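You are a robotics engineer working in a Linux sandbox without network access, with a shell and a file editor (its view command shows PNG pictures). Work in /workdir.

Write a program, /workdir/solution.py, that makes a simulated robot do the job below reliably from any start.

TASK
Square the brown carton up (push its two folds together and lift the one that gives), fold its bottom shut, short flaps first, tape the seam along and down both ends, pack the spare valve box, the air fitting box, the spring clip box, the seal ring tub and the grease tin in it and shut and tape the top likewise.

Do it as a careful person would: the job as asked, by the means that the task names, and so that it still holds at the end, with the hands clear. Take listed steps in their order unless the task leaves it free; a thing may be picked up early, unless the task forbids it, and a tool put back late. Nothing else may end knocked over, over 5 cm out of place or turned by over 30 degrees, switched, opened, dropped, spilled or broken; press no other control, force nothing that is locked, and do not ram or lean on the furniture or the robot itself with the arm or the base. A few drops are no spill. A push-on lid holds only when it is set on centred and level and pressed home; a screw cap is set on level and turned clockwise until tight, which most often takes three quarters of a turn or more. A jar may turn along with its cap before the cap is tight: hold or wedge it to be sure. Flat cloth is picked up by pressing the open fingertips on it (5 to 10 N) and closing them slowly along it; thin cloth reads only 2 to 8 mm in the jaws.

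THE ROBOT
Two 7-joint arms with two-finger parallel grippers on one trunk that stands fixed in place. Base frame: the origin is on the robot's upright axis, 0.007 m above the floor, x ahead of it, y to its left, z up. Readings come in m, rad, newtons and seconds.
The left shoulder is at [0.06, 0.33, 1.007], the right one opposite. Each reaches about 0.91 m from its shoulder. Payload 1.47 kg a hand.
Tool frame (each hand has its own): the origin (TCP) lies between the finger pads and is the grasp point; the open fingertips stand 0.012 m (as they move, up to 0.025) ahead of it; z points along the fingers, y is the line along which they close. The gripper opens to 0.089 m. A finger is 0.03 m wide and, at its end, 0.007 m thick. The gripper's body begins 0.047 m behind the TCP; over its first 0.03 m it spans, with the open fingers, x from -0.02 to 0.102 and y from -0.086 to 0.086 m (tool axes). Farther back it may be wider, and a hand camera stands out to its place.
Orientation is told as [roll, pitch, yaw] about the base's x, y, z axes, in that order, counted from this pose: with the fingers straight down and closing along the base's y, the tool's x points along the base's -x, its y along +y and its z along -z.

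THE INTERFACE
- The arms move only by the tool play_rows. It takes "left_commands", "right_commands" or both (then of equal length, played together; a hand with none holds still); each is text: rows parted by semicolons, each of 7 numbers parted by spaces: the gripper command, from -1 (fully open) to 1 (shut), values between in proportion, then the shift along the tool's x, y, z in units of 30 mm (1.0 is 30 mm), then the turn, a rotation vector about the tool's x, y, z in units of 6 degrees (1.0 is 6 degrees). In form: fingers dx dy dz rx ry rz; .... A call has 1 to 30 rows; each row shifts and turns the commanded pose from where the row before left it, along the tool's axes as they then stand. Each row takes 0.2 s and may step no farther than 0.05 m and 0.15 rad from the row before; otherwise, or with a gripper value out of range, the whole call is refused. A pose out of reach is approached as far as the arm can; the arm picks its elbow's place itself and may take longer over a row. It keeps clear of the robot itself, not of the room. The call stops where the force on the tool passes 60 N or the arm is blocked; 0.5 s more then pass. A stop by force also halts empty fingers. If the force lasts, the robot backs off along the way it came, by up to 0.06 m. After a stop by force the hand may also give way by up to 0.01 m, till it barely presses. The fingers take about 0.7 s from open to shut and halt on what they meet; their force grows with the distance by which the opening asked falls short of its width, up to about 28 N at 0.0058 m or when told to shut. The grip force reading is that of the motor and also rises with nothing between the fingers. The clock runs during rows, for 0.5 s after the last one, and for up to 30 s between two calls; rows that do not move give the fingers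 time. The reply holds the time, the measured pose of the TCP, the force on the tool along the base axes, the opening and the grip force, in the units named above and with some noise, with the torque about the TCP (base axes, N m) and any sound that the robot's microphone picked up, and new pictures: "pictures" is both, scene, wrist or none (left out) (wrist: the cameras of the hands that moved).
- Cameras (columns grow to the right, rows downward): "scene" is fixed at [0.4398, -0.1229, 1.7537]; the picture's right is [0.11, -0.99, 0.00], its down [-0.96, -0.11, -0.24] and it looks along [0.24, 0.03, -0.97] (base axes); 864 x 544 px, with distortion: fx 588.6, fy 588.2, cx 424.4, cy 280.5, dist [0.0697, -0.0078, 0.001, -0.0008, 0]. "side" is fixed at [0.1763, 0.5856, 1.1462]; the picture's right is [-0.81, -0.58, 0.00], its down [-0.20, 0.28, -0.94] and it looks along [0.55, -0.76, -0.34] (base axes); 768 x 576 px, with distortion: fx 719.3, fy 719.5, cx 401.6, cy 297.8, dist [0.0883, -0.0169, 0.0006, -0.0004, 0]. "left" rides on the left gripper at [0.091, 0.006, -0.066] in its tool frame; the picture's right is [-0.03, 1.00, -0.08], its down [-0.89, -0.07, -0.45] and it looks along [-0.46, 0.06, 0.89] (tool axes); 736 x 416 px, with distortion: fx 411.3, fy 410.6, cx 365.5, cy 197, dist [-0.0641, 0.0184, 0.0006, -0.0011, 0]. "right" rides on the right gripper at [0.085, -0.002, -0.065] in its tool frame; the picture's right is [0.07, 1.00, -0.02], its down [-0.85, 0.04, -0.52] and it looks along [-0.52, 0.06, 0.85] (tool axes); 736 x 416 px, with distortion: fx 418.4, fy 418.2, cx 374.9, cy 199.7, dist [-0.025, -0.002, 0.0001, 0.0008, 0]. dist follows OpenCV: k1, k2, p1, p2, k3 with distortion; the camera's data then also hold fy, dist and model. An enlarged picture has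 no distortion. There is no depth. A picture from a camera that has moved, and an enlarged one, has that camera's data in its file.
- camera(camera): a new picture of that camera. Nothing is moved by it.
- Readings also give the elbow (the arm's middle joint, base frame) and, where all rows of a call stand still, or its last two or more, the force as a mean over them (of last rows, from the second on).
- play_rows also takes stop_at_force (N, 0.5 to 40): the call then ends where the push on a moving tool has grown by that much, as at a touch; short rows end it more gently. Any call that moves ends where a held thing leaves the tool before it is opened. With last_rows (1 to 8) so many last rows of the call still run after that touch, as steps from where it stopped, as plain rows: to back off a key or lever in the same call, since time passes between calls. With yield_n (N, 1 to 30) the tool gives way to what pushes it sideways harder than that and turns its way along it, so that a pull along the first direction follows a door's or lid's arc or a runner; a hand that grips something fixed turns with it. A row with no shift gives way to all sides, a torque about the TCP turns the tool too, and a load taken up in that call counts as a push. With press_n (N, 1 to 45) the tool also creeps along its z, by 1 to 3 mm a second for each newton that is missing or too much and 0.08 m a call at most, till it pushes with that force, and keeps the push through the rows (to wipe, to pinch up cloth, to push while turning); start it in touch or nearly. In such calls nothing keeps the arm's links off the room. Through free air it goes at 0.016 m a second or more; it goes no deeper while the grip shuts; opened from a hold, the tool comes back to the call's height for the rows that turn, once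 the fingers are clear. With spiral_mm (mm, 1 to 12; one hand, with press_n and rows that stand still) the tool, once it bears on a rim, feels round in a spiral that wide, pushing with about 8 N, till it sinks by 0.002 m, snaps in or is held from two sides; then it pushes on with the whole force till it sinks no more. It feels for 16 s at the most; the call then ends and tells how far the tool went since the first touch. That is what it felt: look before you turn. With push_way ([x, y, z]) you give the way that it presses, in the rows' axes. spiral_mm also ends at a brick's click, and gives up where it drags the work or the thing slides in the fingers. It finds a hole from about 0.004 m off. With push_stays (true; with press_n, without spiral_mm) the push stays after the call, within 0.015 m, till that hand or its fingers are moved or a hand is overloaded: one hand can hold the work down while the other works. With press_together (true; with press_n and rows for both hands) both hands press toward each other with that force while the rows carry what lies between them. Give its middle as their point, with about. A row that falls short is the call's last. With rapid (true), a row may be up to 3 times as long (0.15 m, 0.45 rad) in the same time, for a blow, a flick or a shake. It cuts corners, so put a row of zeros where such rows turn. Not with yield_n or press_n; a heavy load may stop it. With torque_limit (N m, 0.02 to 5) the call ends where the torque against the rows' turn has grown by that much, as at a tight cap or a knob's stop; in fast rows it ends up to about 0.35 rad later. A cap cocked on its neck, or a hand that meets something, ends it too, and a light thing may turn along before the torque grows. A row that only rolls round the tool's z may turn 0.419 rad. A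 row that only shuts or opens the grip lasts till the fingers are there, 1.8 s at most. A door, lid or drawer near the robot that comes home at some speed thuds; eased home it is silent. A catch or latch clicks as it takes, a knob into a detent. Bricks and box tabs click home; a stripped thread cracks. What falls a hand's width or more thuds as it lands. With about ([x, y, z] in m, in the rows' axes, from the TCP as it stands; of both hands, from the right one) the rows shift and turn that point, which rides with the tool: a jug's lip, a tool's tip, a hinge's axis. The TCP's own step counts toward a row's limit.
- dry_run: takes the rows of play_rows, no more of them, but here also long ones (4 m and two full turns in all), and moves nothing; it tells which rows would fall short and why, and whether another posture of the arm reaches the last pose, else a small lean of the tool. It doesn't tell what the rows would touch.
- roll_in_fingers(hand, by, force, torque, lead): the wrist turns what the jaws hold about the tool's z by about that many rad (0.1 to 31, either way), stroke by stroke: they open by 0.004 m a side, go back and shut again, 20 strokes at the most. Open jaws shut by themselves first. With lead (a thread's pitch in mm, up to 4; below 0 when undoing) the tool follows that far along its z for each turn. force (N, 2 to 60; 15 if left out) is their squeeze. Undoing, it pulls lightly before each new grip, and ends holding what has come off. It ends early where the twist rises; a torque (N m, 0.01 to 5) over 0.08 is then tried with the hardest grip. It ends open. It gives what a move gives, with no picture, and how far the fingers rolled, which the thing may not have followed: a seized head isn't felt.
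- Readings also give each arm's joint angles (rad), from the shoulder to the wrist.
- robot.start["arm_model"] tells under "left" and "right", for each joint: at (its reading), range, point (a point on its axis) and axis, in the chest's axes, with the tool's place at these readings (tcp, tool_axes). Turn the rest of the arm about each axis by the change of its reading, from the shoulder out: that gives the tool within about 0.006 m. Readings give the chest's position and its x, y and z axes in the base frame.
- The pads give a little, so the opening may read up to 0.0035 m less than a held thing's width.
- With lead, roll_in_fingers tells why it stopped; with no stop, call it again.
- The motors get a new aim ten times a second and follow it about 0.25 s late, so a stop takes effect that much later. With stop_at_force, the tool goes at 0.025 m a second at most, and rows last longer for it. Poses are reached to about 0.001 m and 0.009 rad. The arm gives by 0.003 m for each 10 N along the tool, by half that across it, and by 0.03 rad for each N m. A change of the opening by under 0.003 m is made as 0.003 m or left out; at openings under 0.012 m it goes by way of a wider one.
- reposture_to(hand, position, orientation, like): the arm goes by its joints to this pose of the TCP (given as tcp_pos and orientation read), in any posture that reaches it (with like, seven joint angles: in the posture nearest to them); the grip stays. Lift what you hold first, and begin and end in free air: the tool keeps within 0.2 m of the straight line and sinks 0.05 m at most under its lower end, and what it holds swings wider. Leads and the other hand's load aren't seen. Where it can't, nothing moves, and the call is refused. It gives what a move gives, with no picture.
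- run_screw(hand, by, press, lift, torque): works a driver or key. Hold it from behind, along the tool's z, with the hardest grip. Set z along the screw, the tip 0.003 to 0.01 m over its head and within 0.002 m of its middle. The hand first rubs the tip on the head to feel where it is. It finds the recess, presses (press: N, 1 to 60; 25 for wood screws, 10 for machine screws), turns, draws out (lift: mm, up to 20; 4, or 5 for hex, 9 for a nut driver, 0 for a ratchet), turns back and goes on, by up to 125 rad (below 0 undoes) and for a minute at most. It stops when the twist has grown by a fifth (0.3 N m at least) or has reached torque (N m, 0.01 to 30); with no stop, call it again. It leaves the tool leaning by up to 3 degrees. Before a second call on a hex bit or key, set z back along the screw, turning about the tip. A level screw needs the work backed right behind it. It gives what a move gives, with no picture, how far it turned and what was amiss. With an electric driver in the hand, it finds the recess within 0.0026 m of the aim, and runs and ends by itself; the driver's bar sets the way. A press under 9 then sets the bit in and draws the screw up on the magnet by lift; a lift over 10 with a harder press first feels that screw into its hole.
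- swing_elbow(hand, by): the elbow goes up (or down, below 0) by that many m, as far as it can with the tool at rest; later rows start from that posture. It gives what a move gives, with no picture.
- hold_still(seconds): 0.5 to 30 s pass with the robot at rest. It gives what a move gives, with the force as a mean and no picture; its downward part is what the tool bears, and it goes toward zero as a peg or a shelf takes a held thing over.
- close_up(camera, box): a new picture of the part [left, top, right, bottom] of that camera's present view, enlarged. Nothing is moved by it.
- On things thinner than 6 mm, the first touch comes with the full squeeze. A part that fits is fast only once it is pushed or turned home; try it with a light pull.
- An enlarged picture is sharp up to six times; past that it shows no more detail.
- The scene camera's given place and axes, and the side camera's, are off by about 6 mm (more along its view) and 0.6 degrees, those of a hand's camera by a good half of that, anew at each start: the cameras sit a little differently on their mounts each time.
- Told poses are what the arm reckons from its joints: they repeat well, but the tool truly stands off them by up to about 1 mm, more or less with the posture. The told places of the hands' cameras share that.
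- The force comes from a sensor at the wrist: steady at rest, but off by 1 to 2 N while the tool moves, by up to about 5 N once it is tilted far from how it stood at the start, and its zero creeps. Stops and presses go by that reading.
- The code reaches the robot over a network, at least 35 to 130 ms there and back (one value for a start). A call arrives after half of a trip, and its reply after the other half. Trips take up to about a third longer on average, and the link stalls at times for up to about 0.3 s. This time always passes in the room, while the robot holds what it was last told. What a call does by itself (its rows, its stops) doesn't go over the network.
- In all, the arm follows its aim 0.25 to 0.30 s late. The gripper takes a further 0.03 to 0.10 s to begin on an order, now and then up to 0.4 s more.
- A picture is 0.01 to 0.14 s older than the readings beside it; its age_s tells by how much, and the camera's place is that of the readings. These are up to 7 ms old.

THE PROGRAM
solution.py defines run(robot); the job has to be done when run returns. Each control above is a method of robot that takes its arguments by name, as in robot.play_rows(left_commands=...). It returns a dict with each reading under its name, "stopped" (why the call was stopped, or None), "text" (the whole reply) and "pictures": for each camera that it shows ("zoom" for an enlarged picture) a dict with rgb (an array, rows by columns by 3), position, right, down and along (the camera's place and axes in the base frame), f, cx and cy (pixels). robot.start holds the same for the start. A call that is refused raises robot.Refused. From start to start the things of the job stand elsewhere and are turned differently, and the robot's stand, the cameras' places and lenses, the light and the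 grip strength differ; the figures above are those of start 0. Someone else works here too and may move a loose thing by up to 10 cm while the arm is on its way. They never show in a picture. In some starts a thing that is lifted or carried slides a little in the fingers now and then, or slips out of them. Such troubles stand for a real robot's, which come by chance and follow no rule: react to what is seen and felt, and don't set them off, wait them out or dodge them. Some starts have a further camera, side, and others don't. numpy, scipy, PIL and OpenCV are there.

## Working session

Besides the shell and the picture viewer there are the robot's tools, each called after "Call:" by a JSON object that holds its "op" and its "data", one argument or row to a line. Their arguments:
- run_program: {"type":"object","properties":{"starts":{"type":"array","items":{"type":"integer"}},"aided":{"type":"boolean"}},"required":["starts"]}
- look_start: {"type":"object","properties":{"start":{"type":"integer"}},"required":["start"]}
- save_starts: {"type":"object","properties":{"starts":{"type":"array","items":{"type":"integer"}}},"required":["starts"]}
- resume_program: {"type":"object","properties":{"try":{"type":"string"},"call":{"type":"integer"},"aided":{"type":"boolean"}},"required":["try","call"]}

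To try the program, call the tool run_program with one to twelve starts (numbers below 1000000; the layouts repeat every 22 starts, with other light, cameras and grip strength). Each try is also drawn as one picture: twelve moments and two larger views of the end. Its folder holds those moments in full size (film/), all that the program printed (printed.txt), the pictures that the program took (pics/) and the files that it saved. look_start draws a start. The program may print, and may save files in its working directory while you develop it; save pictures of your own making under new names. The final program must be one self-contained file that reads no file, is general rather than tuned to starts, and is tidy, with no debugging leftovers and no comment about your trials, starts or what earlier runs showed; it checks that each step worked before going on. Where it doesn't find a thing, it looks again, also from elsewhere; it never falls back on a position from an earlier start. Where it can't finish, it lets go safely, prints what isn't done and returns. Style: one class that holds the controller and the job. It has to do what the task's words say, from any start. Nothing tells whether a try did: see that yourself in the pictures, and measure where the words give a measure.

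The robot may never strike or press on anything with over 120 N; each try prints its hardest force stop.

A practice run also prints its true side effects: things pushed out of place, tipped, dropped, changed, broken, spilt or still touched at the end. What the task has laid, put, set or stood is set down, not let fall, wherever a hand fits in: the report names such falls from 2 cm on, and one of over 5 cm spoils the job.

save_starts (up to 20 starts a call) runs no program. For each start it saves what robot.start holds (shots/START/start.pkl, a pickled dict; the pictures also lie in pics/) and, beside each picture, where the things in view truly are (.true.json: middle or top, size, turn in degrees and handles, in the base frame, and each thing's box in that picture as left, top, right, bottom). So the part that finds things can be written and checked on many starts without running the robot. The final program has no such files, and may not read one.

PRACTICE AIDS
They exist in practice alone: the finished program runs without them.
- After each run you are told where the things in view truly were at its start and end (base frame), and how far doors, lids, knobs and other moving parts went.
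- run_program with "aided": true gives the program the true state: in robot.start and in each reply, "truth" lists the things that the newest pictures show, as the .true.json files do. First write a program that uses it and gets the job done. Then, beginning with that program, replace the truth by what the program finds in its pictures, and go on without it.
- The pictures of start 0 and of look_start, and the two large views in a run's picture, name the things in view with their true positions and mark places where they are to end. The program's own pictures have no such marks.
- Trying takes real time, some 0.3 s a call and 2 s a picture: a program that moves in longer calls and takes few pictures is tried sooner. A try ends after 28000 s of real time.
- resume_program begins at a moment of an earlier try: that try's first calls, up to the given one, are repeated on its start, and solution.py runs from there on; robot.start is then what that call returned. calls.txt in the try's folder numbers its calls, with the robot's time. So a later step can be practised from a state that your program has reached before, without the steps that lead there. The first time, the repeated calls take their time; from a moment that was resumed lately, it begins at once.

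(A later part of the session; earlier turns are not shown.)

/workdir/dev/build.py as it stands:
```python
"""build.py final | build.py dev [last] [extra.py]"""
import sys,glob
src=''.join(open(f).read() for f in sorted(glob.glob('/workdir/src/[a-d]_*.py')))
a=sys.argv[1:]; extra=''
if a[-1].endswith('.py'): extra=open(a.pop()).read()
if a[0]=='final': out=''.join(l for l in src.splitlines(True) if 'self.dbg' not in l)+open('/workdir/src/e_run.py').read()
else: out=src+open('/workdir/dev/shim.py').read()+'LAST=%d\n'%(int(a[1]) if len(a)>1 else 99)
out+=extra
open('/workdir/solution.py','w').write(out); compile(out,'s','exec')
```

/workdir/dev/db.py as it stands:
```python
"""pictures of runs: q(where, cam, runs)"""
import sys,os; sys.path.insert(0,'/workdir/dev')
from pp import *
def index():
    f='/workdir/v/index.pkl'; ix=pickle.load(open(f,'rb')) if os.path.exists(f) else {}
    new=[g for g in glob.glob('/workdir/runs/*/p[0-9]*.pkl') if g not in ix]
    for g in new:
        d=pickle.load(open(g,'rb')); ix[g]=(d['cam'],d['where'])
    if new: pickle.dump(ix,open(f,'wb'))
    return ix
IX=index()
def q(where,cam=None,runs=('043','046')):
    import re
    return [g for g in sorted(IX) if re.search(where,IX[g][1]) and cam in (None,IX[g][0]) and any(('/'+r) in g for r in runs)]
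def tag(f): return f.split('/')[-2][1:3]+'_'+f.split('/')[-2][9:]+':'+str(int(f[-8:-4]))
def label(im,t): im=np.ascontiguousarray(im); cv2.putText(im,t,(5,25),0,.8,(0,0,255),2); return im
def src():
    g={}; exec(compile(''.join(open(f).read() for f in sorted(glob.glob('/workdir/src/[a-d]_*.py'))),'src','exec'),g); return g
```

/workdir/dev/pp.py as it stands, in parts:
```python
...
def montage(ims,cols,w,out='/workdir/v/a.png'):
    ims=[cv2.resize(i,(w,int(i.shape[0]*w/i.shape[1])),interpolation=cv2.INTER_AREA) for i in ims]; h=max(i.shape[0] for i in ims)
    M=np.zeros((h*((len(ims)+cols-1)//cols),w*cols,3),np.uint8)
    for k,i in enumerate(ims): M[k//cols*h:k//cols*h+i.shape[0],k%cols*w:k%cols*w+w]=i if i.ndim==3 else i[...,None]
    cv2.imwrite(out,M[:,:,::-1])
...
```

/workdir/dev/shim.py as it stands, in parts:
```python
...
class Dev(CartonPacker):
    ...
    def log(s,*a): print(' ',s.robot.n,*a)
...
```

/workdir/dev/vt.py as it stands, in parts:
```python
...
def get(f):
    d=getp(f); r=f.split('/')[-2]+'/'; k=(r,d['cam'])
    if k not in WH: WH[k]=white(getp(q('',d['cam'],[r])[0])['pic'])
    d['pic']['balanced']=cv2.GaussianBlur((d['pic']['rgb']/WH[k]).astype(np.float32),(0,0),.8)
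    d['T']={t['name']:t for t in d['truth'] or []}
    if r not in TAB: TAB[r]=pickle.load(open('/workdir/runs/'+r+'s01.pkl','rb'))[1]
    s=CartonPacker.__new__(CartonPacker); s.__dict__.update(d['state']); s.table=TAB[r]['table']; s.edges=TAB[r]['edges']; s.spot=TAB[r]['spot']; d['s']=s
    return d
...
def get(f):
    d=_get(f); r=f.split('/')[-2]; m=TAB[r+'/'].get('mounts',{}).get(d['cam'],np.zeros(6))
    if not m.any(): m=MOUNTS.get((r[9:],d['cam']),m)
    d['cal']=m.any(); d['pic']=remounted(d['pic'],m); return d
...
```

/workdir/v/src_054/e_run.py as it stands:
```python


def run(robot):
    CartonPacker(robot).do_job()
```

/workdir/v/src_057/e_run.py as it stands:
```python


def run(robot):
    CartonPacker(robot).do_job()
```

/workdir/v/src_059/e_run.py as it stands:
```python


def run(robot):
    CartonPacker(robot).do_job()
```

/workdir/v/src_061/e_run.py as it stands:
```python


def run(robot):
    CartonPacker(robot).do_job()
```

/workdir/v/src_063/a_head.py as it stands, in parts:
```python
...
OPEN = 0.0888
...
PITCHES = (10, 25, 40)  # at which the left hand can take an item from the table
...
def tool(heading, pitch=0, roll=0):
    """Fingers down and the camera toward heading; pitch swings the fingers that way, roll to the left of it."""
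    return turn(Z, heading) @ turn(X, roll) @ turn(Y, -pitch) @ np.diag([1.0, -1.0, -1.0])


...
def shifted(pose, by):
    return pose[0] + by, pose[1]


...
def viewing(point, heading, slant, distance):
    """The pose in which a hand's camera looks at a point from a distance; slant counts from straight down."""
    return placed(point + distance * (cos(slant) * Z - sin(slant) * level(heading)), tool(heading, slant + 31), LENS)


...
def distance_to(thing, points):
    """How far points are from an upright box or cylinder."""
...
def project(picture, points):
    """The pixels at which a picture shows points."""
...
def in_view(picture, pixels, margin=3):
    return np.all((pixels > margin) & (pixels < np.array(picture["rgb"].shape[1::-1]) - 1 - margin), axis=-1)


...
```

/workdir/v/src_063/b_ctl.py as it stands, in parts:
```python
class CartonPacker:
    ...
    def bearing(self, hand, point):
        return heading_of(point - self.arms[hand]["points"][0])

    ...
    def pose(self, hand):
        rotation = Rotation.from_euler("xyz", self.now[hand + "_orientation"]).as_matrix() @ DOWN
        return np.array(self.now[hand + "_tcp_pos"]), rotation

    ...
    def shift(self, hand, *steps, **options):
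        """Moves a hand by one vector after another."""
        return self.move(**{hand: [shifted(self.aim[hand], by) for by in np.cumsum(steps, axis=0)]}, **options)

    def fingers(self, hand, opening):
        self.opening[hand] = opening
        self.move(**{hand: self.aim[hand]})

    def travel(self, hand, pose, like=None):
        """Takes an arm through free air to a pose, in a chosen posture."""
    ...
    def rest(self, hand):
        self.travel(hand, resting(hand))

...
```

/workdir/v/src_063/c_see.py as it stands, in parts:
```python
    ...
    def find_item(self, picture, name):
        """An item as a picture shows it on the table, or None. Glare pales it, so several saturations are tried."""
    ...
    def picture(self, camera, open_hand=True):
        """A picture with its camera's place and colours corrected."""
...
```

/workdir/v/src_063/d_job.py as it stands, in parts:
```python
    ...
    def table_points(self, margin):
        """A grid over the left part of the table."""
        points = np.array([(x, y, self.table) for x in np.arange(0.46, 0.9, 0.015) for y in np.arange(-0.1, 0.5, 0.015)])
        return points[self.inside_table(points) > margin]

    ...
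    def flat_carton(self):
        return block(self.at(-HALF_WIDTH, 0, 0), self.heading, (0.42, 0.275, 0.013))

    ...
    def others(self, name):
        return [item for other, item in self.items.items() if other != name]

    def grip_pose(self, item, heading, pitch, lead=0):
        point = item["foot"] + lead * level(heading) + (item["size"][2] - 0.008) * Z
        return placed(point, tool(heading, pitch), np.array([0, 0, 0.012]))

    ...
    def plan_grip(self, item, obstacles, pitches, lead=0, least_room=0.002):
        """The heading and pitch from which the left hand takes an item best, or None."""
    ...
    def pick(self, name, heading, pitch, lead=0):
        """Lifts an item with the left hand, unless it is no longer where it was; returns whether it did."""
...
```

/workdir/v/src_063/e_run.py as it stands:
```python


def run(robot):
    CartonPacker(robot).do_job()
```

View /workdir/v/a.png

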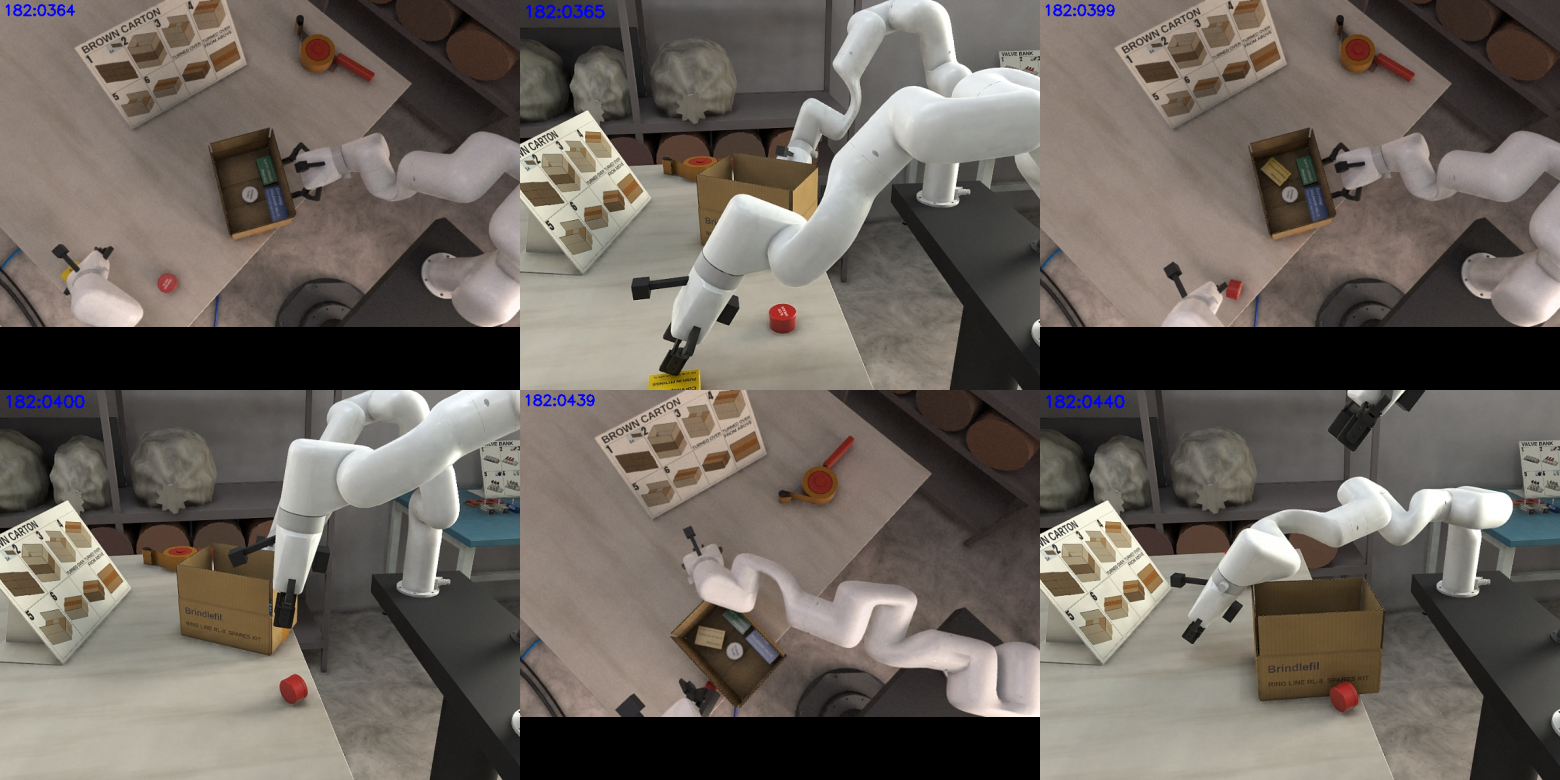

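```bash
cd /workdir; cat dev/shim.py; cat dev/g4.py; grep -h "left hand held" runs/0[56]*/log.txt | awk '{print $11}' | sed 's/:[0-9]*//g' | sort | uniq -c; ls -d runs/0{50,51,52,60,62,63}_* | wc -l
```

```text
import sys, pickle, traceback
np.set_printoptions(precision=4,suppress=True,linewidth=200)
J=lambda v,k=1:'['+' '.join('%.*f'%(k,x) for x in v)+']'
class Spy:
    def __init__(s,robot): s.r=robot; s.start=robot.start; s.Refused=robot.Refused; s.n=0; s.seen={}; s.last=robot.start
    def __getattr__(s,control):
        def go(**k):
            P=s.P
            try: r=getattr(s.r,control)(**k); s.n+=1
            except s.Refused as e: s.n+=1; print(s.n,'REFUSED',str(e)[:250],k.get('like'),file=TRACE); raise
            f=sys._getframe(2); names=[]
            while f and f.f_code.co_name not in('persist','do_job','w'):
                if f.f_code.co_name not in ('move','move_pairs','shift','reposture','picture','<lambda>','pictures_from','<genexpr>','overlook_carton'): names.append('%s:%d'%(f.f_code.co_name,f.f_lineno))
                f=f.f_back
            where='<'.join(names[:3])
            for t in r.get('truth',[]): s.seen[t['name']]=t
            if 'left_tcp_pos' in r: s.last=r
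            L=s.last; A=np.array
            hands=[h for h in HANDS if h+'_commands' in k or k.get('hand')==h or (control!='camera' and np.linalg.norm(L[h+'_wrist_force'])>6)]
            notes=' | '.join(l for l in r['text'].split('\n') if l and not l.startswith(('left_','right_','chest','clock')) and 'joints allow' not in l and 'as was asked' not in l)+' TOUCH'*('as was asked' in r['text'])
            print(s.n,'%.0f'%L['clock'],where,*['%s p%s F%s o%.1f/%.0f q%s'%(h[0],J(A(L[h+'_tcp_pos'])*1e3,0),J(L[h+'_wrist_force']),L[h+'_opening']*1e3,L[h+'_finger_force'],J(L[h+'_joint angles'])) for h in hands],notes[:140] if control!='camera' else k['camera'],file=TRACE)
            if control=='camera':
                p=dict(r['pictures'][k['camera']]); p['rgb']=cv2.imencode('.png',p['rgb'])[1]
                pickle.dump(dict(pic=p,cam=k['camera'],where=where,truth=r.get('truth'),state={k:v for k,v in P.__dict__.items() if k not in ('robot','now','dbg','dbg0')},pose={h:P.pose(h) for h in HANDS}),open('p%04d.pkl'%s.n,'wb'))
            return r
        return go
class Dev(CartonPacker):
    def T(s,n): return next((t for t in s.now.get('truth',[]) if t['name']==n),None)
    def log(s,*a): print(' ',s.robot.n,*a)
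    def state(s): return {t['name'].replace('brown carton ','').replace(' flap','').replace(' bottom','B').replace(' top','T'):t['now'] for t in s.now.get('truth',[]) if abs(t.get('now',0))>1}
    def persist(s,step,tries):
        s.k=getattr(s,'k',-1)+1
        if s.k>LAST: return
        print('STEP',s.k,step.__name__,'call',s.robot.n,'t %.0f'%s.now['clock'])
        def w():
            try: return step()
            except Exception as e:
                print('!',s.robot.n,str(e)[:90] if isinstance(e,RuntimeError) else repr(e),'<'.join(['%s:%d'%(f.name,f.lineno) for f in traceback.extract_tb(e.__traceback__) if f.name not in('move','call','w','move_pairs','shift','reposture')][::-1][:3]))
                for c in ('scene','side'):
                    try: s.robot.camera(camera=c)
                    except Exception: pass
                raise
        super().persist(w,tries)
        if s.k==0: s.log('table %.4f'%s.table,s.spot,[(round(heading_of(n)),round(float(d),3)) for n,d in s.edges])
        if s.k==len(s.steps())-1: print('END',s.robot.n,'t %.0f'%s.now['clock'])
    def find_item(s,p,n):
        r=super().find_item(p,n); t=s.T(n)
        if not r: s.log('no',n)
        elif t and np.linalg.norm(r['foot'][:2]-t['centre'][:2])>.005: s.log('item err',n,J((r['foot'][:2]-t['centre'][:2])*1e3))
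        return r
    def find_sleeve(s,*p):
        a=super().find_sleeve(*p); s.log('sleeve',a and '%.1f'%a,J(s.foot[:2]*1e3,0),'%.1f share %.2f'%(s.heading,s.dbg[0]),s.state()); return a
    def find_carton(s,p,shut):
        f,h=s.foot,s.heading; a=super().find_carton(p,shut); t=s.T('brown carton inside')
        s.log('carton',a and '%.1f'%a,'moved',J((s.foot-f)[:2]*1e3),'%.1f share %.2f'%(s.heading-h,s.dbg[0]),*(['err',J((s.foot[:2]-t['top'][:2])*1e3),'%.1f'%(wrap(2*(s.heading-t['yaw']))/2)] if t else [])); return a
    def shows_tape(s,*a):
        r=super().shows_tape(*a); s.log('tape',r,J(s.dbg,2)); return r
    def find_gun_in_hand(s,p):
        r=super().find_gun_in_hand(p); s.log('inhand',r is not None and J(r*[1e3,1e3,1e3,1])); return r
    def find_gun(s,p):
        r=super().find_gun(p); s.log('gun',r and (J((r[0]+r[1]@GUN_MIDDLE)[:2]*1e3,0),round(heading_of(r[1][:,0])),round(r[1][2,2]))); return r
def run(robot):
    global TRACE
    sys.stdout=open('log.txt','w',buffering=1); TRACE=open('trace.txt','w',buffering=1)
    spy=Spy(robot); spy.P=Dev(spy); spy.P.do_job()


def nodrag(s,hand,pose,way,opening=.02,press=20):
    if press!=7: return _drag(s,hand,pose,way,opening,press)
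    s.nd=getattr(s,'nd',0)+1
    if s.nd>1: return _drag(s,hand,pose,way,opening,press)
_drag=Dev.drag; Dev.drag=nodrag
_di=Dev.draw_in
def di(s,item):
    s.log('DRAW',J(item['foot']*1e3),round(item['heading'])); _di(s,item)
Dev.draw_in=di
      5 park<put_aside<<genexpr>
      6 pick<pack_item<pack
      7 pick<put_aside<<genexpr>
      5 put_in<pack_item<pack
66
```

```bash
cd /workdir && cat > dev/g5.py <<'E'


def topple(s):
    _mr(s)
    for name in ('seal ring tub','grease tin'):
        ob=s.others(name)+[s.flat_carton()]
        g=s.plan_grip(s.items[name],ob,[-25]) or s.plan_grip(s.items[name],ob,[-10]) or s.plan_grip(s.items[name],ob,PITCHES)
        if not g or not s.pick(name,*g): continue
        pts=s.table_points(.09); pts=pts[(pts[:,0]<.76)&(pts[:,1]>.03)]
        p=max(pts,key=lambda p:min(distance_to(t,p)[0] for t in ob))
        b=s.bearing('left',p)+np.random.RandomState(int(p[0]*1e5+s.table*1e6)).uniform(-35,35)
        s.shift('left',.08*Z); s.holding['left']=False
        s.travel('left',(p+.12*Z,tool(b,min(g[1]+75,80)))); s.shift('left',-.04*Z)
        s.fingers('left',OPEN); s.shift('left',.1*Z); s.items[name]['foot']=p; s.log('dropped',name,p,g,b)
    s.rest('left'); s.picture('left'); s.picture('scene')
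    for name in ('seal ring tub','grease tin'):
        t=s.robot.seen[name]; s.log(t); s.items[name]['foot']=np.array([*t['centre'][:2],s.table])
    for x,y,h,sl in ((0.78, 0.1, 0, 18), (0.58, 0.12, 0, 0), (0.7, 0.02, -50, 10), (0.68, 0.25, 50, 0)):
        s.travel('left',viewing(np.array([x,y,s.table]),h,sl,.5)); s.picture('left')
    for name in ('seal ring tub','grease tin'):
        it=s.items[name]; pose=s.grip_pose(it,s.bearing('left',it['foot']),15)
        s.travel('left',shifted(pose,.05*Z-.075*pose[1][:,2])); s.picture('left')
_mr=Dev.make_room; Dev.make_room=topple
E
python3 dev/build.py dev 1 dev/g5.py
```

```text
(no output)
```

Call:
{"op": "run_program", "data": {
  "starts": [170,182,183,166,140],
  "aided": true
}}

```text
start 170: the program ran to its end; ended at 259 s after 168 calls; force stops 0; side effects: seal ring tub was let fall 4 cm into its place; picture: runs/064_start170/film.png
truly, at the start (base frame, m): brown carton middle [0.65, -0.215, 0.768], turned -99.0 degrees; spare valve box middle [0.695, -0.022, 0.784], turned -60.0 degrees; brown carton inside top [0.606, -0.208, 0.855], turned -99.0 degrees; air fitting box middle [0.644, 0.098, 0.782], turned -106.0 degrees; spring clip box middle [0.57, -0.013, 0.781], turned -172.0 degrees; seal ring tub middle [0.802, -0.025, 0.787], turned -97.0 degrees; grease tin middle [0.829, 0.146, 0.784], turned -102.0 degrees; brown carton back bottom flap middle [0.53, -0.368, 0.778], turned to 0.0 degrees (shut 90.0, open 0.0); brown carton front bottom flap middle [0.558, -0.2, 0.768], turned to 0.0 degrees (shut 90.0, open 0.0); brown carton left bottom flap middle [0.567, -0.166, 0.775], turned to 0.0 degrees (shut 90.0, open 0.0); brown carton right bottom flap middle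 [0.528, -0.403, 0.771], turned to -0.0 degrees (shut 90.0, open 0.0); brown carton back wall middle [0.622, -0.383, 0.778], turned to 178.0 degrees (shut 90.0, open 0.0); brown carton left wall middle [0.656, -0.181, 0.775], turned to 2.0 degrees (shut 90.0, open 0.0); brown carton back top flap middle [0.715, -0.398, 0.778], turned to 0.0 degrees (shut 90.0, open 0.0); brown carton front top flap middle [0.743, -0.231, 0.768], turned to 0.0 degrees (shut 90.0, open 0.0); brown carton left top flap middle [0.745, -0.195, 0.775], turned to 0.0 degrees (shut 90.0, open 0.0)
truly, at the end (base frame, m): brown carton middle [0.65, -0.215, 0.768], turned -99.0 degrees; spare valve box middle [0.73, 0.199, 0.784], turned -11.0 degrees; brown carton inside top [0.606, -0.208, 0.855], turned -99.0 degrees; air fitting box middle [0.791, 0.365, 0.782], turned 3.0 degrees; spring clip box middle [0.792, 0.274, 0.781], turned 176.0 degrees; seal ring tub middle [0.678, 0.048, 0.787], turned 164.0 degrees; grease tin middle [0.683, 0.358, 0.784], turned -63.0 degrees
truly, parts that move: brown carton back bottom flap turns from 90 (shut) to 0 (open) degrees: 0 at the start, 0 to 0 on the way, 0 at the end; brown carton front bottom flap turns from 90 (shut) to 0 (open) degrees: 0 at the start, 0 to 0 on the way, 0 at the end; brown carton left bottom flap turns from 90 (shut) to 0 (open) degrees: 0 at the start, 0 to 0 on the way, 0 at the end; brown carton right bottom flap turns from 90 (shut) to 0 (open) degrees: -0 at the start, -0 to -0 on the way, -0 at the end; brown carton back wall turns from 90 (shut) to 0 (open) degrees: 178 at the start, 178 to 178 on the way, 178 at the end; brown carton left wall turns from 90 (shut) to 0 (open) degrees: 2 at the start, 2 to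 2 on the way, 2 at the end; brown carton back top flap turns from 90 (shut) to 0 (open) degrees: 0 at the start, 0 to 0 on the way, 0 at the end; brown carton front top flap turns from 90 (shut) to 0 (open) degrees: 0 at the start, 0 to 0 on the way, 0 at the end

start 182: the program ran to its end; ended at 254 s after 153 calls; force stops 0; side effects: sp rings was dropped, not set down; sp grease was dropped, not set down; seal ring tub was let fall 5 cm into its place; grease tin was let fall 5 cm into its place; picture: runs/064_start182/film.png
truly, at the start (base frame, m): brown carton middle [0.625, -0.194, 0.76], turned -90.0 degrees; spare valve box middle [0.842, 0.072, 0.777], turned 94.0 degrees; brown carton inside top [0.58, -0.194, 0.846], turned -90.0 degrees; air fitting box middle [0.707, 0.04, 0.775], turned -87.0 degrees; spring clip box middle [0.549, 0.004, 0.773], turned -69.0 degrees; seal ring tub middle [0.748, 0.195, 0.777], turned -81.0 degrees; grease tin middle [0.588, 0.253, 0.774], turned -77.0 degrees; brown carton left bottom flap middle [0.535, -0.16, 0.767], turned to 0.0 degrees (shut 90.0, open 0.0); brown carton front bottom flap middle [0.531, -0.195, 0.76], turned to 0.0 degrees (shut 90.0, open 0.0); brown carton left wall middle [0.625, -0.159, 0.767], turned to 2.0 degrees (shut 90.0, open 0.0); brown carton back bottom flap middle [0.532, -0.365, 0.769], turned to 0.0 degrees (shut 90.0, open 0.0); brown carton back wall middle [0.626, -0.364, 0.769], turned to 178.0 degrees (shut 90.0, open 0.0); brown carton left top flap middle [0.715, -0.158, 0.767], turned to 0.0 degrees (shut 90.0, open 0.0); brown carton front top flap middle [0.719, -0.193, 0.76], turned to 0.0 degrees (shut 90.0, open 0.0)
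truly, at the end (base frame, m): brown carton middle [0.625, -0.194, 0.76], turned -90.0 degrees; spare valve box middle [0.729, 0.394, 0.777], turned -174.0 degrees; brown carton inside top [0.58, -0.194, 0.846], turned -90.0 degrees; air fitting box middle [0.789, 0.315, 0.775], turned 3.0 degrees; spring clip box middle [0.792, 0.266, 0.773], turned 3.0 degrees; seal ring tub middle [0.705, 0.076, 0.777], turned -158.0 degrees; grease tin middle [0.598, 0.225, 0.774], turned -102.0 degrees
truly, parts that move: brown carton left bottom flap turns from 90 (shut) to 0 (open) degrees: 0 at the start, 0 to 0 on the way, 0 at the end; brown carton front bottom flap turns from 90 (shut) to 0 (open) degrees: 0 at the start, 0 to 0 on the way, 0 at the end; brown carton left wall turns from 90 (shut) to 0 (open) degrees: 2 at the start, 2 to 2 on the way, 2 at the end; brown carton back bottom flap turns from 90 (shut) to 0 (open) degrees: 0 at the start, 0 to 0 on the way, 0 at the end; brown carton back wall turns from 90 (shut) to 0 (open) degrees: 178 at the start, 178 to 178 on the way, 178 at the end; brown carton left top flap turns from 90 (shut) to 0 (open) degrees: 0 at the start, 0 to 0 on the way, 0 at the end; brown carton front top flap turns from 90 (shut) to 0 (open) degrees: 0 at the start, 0 to 0 on the way, 0 at the end; brown carton right bottom flap turns from 90 (shut) to 0 (open) degrees: -0 at the start, -0 to -0 on the way, -0 at the end

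start 183: the program ran to its end; ended at 185 s after 124 calls; force stops 0; side effects: sp rings was dropped, not set down; sp grease was dropped, not set down; seal ring tub was let fall 5 cm into its place; grease tin was let fall 5 cm into its place; picture: runs/064_start183/film.png
truly, at the start (base frame, m): brown carton middle [0.712, -0.241, 0.765], turned -97.0 degrees; spare valve box middle [0.673, -0.025, 0.782], turned -178.0 degrees; brown carton inside top [0.668, -0.236, 0.852], turned -97.0 degrees; air fitting box middle [0.713, 0.207, 0.78], turned -108.0 degrees; spring clip box middle [0.542, 0.076, 0.778], turned 14.0 degrees; seal ring tub middle [0.535, -0.073, 0.784], turned -45.0 degrees; grease tin middle [0.806, 0.129, 0.78], turned -159.0 degrees; brown carton front bottom flap middle [0.619, -0.23, 0.765], turned to 0.0 degrees (shut 90.0, open 0.0); brown carton left bottom flap middle [0.627, -0.196, 0.772], turned to 0.0 degrees (shut 90.0, open 0.0); brown carton back bottom flap middle [0.598, -0.399, 0.775], turned to 0.0 degrees (shut 90.0, open 0.0); brown carton right bottom flap middle [0.598, -0.434, 0.768], turned to -0.0 degrees (shut 90.0, open 0.0); brown carton left wall middle [0.716, -0.207, 0.772], turned to 2.0 degrees (shut 90.0, open 0.0); brown carton back wall middle [0.691, -0.41, 0.775], turned to 178.0 degrees (shut 90.0, open 0.0)
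truly, at the end (base frame, m): brown carton middle [0.712, -0.241, 0.765], turned -97.0 degrees; spare valve box middle [0.611, 0.139, 0.782], turned 161.0 degrees; brown carton inside top [0.668, -0.236, 0.852], turned -97.0 degrees; air fitting box middle [0.713, 0.207, 0.78], turned -108.0 degrees; spring clip box middle [0.687, 0.304, 0.778], turned -3.0 degrees; seal ring tub middle [0.603, 0.287, 0.784], turned -2.0 degrees; grease tin middle [0.79, 0.028, 0.78], turned -156.0 degrees
truly, parts that move: brown carton front bottom flap turns from 90 (shut) to 0 (open) degrees: 0 at the start, 0 to 0 on the way, 0 at the end; brown carton left bottom flap turns from 90 (shut) to 0 (open) degrees: 0 at the start, 0 to 0 on the way, 0 at the end; brown carton back bottom flap turns from 90 (shut) to 0 (open) degrees: 0 at the start, 0 to 0 on the way, 0 at the end; brown carton right bottom flap turns from 90 (shut) to 0 (open) degrees: -0 at the start, -0 to -0 on the way, -0 at the end; brown carton left wall turns from 90 (shut) to 0 (open) degrees: 2 at the start, 2 to 2 on the way, 2 at the end; brown carton back wall turns from 90 (shut) to 0 (open) degrees: 178 at the start, 178 to 178 on the way, 178 at the end; brown carton right wall turns from 90 (shut) to 0 (open) degrees: 2 at the start, 2 to 2 on the way, 2 at the end; brown carton back top flap turns from 90 (shut) to 0 (open) degrees: 0 at the start, 0 to 0 on the way, 0 at the end

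start 166: the program ran to its end; ended at 203 s after 139 calls; force stops 0; side effects: sp rings was dropped, not set down; sp grease was dropped, not set down; seal ring tub was let fall 5 cm into its place; grease tin was let fall 5 cm into its place; picture: runs/064_start166/film.png
truly, at the start (base frame, m): brown carton middle [0.61, -0.209, 0.767], turned -71.0 degrees; spare valve box middle [0.7, 0.228, 0.785], turned 88.0 degrees; brown carton inside top [0.567, -0.224, 0.854], turned -71.0 degrees; air fitting box middle [0.608, 0.255, 0.783], turned -54.0 degrees; spring clip box middle [0.739, 0.089, 0.781], turned -70.0 degrees; seal ring tub middle [0.602, 0.034, 0.785], turned -11.0 degrees; grease tin middle [0.558, 0.116, 0.782], turned 151.0 degrees; brown carton left bottom flap middle [0.513, -0.206, 0.774], turned to 0.0 degrees (shut 90.0, open 0.0); brown carton front bottom flap middle [0.521, -0.24, 0.767], turned to 0.0 degrees (shut 90.0, open 0.0); brown carton left wall middle [0.598, -0.176, 0.774], turned to 2.0 degrees (shut 90.0, open 0.0); brown carton back bottom flap middle [0.578, -0.4, 0.777], turned to 0.0 degrees (shut 90.0, open 0.0); brown carton right bottom flap middle [0.593, -0.432, 0.77], turned to -0.0 degrees (shut 90.0, open 0.0); brown carton back wall middle [0.666, -0.369, 0.777], turned to 178.0 degrees (shut 90.0, open 0.0); brown carton left top flap middle [0.683, -0.146, 0.774], turned to 0.0 degrees (shut 90.0, open 0.0); brown carton right wall middle [0.678, -0.402, 0.77], turned to 2.0 degrees (shut 90.0, open 0.0); brown carton front top flap middle [0.698, -0.178, 0.767], turned to 0.0 degrees (shut 90.0, open 0.0)
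truly, at the end (base frame, m): brown carton middle [0.61, -0.209, 0.767], turned -71.0 degrees; spare valve box middle [0.7, 0.228, 0.785], turned 88.0 degrees; brown carton inside top [0.567, -0.224, 0.854], turned -71.0 degrees; air fitting box middle [0.608, 0.255, 0.783], turned -54.0 degrees; spring clip box middle [0.789, 0.365, 0.781], turned 3.0 degrees; seal ring tub middle [0.64, 0.048, 0.785], turned -3.0 degrees; grease tin middle [0.787, 0.079, 0.782], turned 138.0 degrees
truly, parts that move: brown carton left bottom flap turns from 90 (shut) to 0 (open) degrees: 0 at the start, 0 to 0 on the way, 0 at the end; brown carton front bottom flap turns from 90 (shut) to 0 (open) degrees: 0 at the start, 0 to 0 on the way, 0 at the end; brown carton left wall turns from 90 (shut) to 0 (open) degrees: 2 at the start, 2 to 2 on the way, 2 at the end; brown carton back bottom flap turns from 90 (shut) to 0 (open) degrees: 0 at the start, 0 to 0 on the way, 0 at the end; brown carton right bottom flap turns from 90 (shut) to 0 (open) degrees: -0 at the start, -0 to -0 on the way, -0 at the end; brown carton back wall turns from 90 (shut) to 0 (open) degrees: 178 at the start, 178 to 178 on the way, 178 at the end; brown carton left top flap turns from 90 (shut) to 0 (open) degrees: 0 at the start, 0 to 0 on the way, 0 at the end; brown carton right wall turns from 90 (shut) to 0 (open) degrees: 2 at the start, 2 to 2 on the way, 2 at the end

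start 140: the program ran to its end; ended at 245 s after 180 calls; force stops 0; side effects: seal ring tub was let fall 4 cm into its place; picture: runs/064_start140/film.png
truly, at the start (base frame, m): brown carton middle [0.677, -0.167, 0.768], turned -82.0 degrees; spare valve box middle [0.66, 0.074, 0.787], turned -39.0 degrees; brown carton inside top [0.633, -0.174, 0.855], turned -82.0 degrees; air fitting box middle [0.767, 0.262, 0.785], turned 75.0 degrees; spring clip box middle [0.629, 0.217, 0.783], turned 43.0 degrees; seal ring tub middle [0.82, 0.101, 0.786], turned 9.0 degrees; grease tin middle [0.565, -0.004, 0.783], turned -80.0 degrees; brown carton front bottom flap middle [0.585, -0.181, 0.768], turned to 0.0 degrees (shut 90.0, open 0.0); brown carton left bottom flap middle [0.583, -0.146, 0.775], turned to 0.0 degrees (shut 90.0, open 0.0); brown carton back bottom flap middle [0.61, -0.349, 0.778], turned to 0.0 degrees (shut 90.0, open 0.0); brown carton right bottom flap middle [0.619, -0.383, 0.771], turned to -0.0 degrees (shut 90.0, open 0.0); brown carton left wall middle [0.672, -0.132, 0.775], turned to 2.0 degrees (shut 90.0, open 0.0); brown carton back wall middle [0.702, -0.335, 0.778], turned to 178.0 degrees (shut 90.0, open 0.0); brown carton right wall middle [0.708, -0.37, 0.771], turned to 2.0 degrees (shut 90.0, open 0.0)
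truly, at the end (base frame, m): brown carton middle [0.677, -0.167, 0.768], turned -82.0 degrees; spare valve box middle [0.714, 0.234, 0.787], turned -23.0 degrees; brown carton inside top [0.633, -0.174, 0.855], turned -82.0 degrees; air fitting box middle [0.736, 0.295, 0.785], turned 67.0 degrees; spring clip box middle [0.62, 0.223, 0.783], turned 54.0 degrees; seal ring tub middle [0.641, 0.022, 0.793], turned 47.0 degrees; grease tin middle [0.673, 0.319, 0.783], turned -17.0 degrees
truly, parts that move: brown carton front bottom flap turns from 90 (shut) to 0 (open) degrees: 0 at the start, 0 to 0 on the way, 0 at the end; brown carton left bottom flap turns from 90 (shut) to 0 (open) degrees: 0 at the start, 0 to 0 on the way, 0 at the end; brown carton back bottom flap turns from 90 (shut) to 0 (open) degrees: 0 at the start, 0 to 0 on the way, 0 at the end; brown carton right bottom flap turns from 90 (shut) to 0 (open) degrees: -0 at the start, -0 to -0 on the way, -0 at the end; brown carton left wall turns from 90 (shut) to 0 (open) degrees: 2 at the start, 2 to 2 on the way, 2 at the end; brown carton back wall turns from 90 (shut) to 0 (open) degrees: 178 at the start, 178 to 178 on the way, 178 at the end; brown carton right wall turns from 90 (shut) to 0 (open) degrees: 2 at the start, 2 to 2 on the way, 2 at the end; brown carton right top flap turns from 90 (shut) to 0 (open) degrees: -0 at the start, -0 to -0 on the way, -0 at the end
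```

```bash
cd /workdir && ls runs/064_start140/p01[6-9]*; grep -h "'name'" runs/064_start140/log.txt; cat > dev/t38.py <<'E'
import sys; sys.path.insert(0,'dev')
from vt import *
ims=[]
for f in sorted(glob.glob('/workdir/runs/064_start140/p*.pkl'))[-8:]:
    d=get(f); p=d['pic']; u=project(p,np.array([.641,.022,.793])).astype(int); r=int(.06*p['f']/np.linalg.norm(p['position']-[.641,.022,.793]))
    if in_view(p,u,r): ims.append(cv2.resize(p['rgb'][u[1]-r:u[1]+r,u[0]-r:u[0]+r],(220,220),interpolation=cv2.INTER_CUBIC)); x=d['s'].find_item(p,'seal ring tub'); print(f[-8:],x and (x['foot']*1e3,x['share']),d['s'].dbg)
montage(ims,7,220)
E
python3 dev/t38.py
```

```text
runs/064_start140/p0161.pkl
runs/064_start140/p0163.pkl
runs/064_start140/p0165.pkl
runs/064_start140/p0166.pkl
runs/064_start140/p0167.pkl
runs/064_start140/p0168.pkl
runs/064_start140/p0170.pkl
runs/064_start140/p0172.pkl
runs/064_start140/p0174.pkl
runs/064_start140/p0176.pkl
runs/064_start140/p0178.pkl
runs/064_start140/p0179.pkl
runs/064_start140/p0180.pkl
0168.pkl None 0.045746706
0170.pkl None 0.044224266
0172.pkl None 0.043882318
0174.pkl None 0.04472027
0176.pkl None 0.040814556
0178.pkl None 0.05562939
0179.pkl None 0.056564927
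0180.pkl None 0.044241283
```

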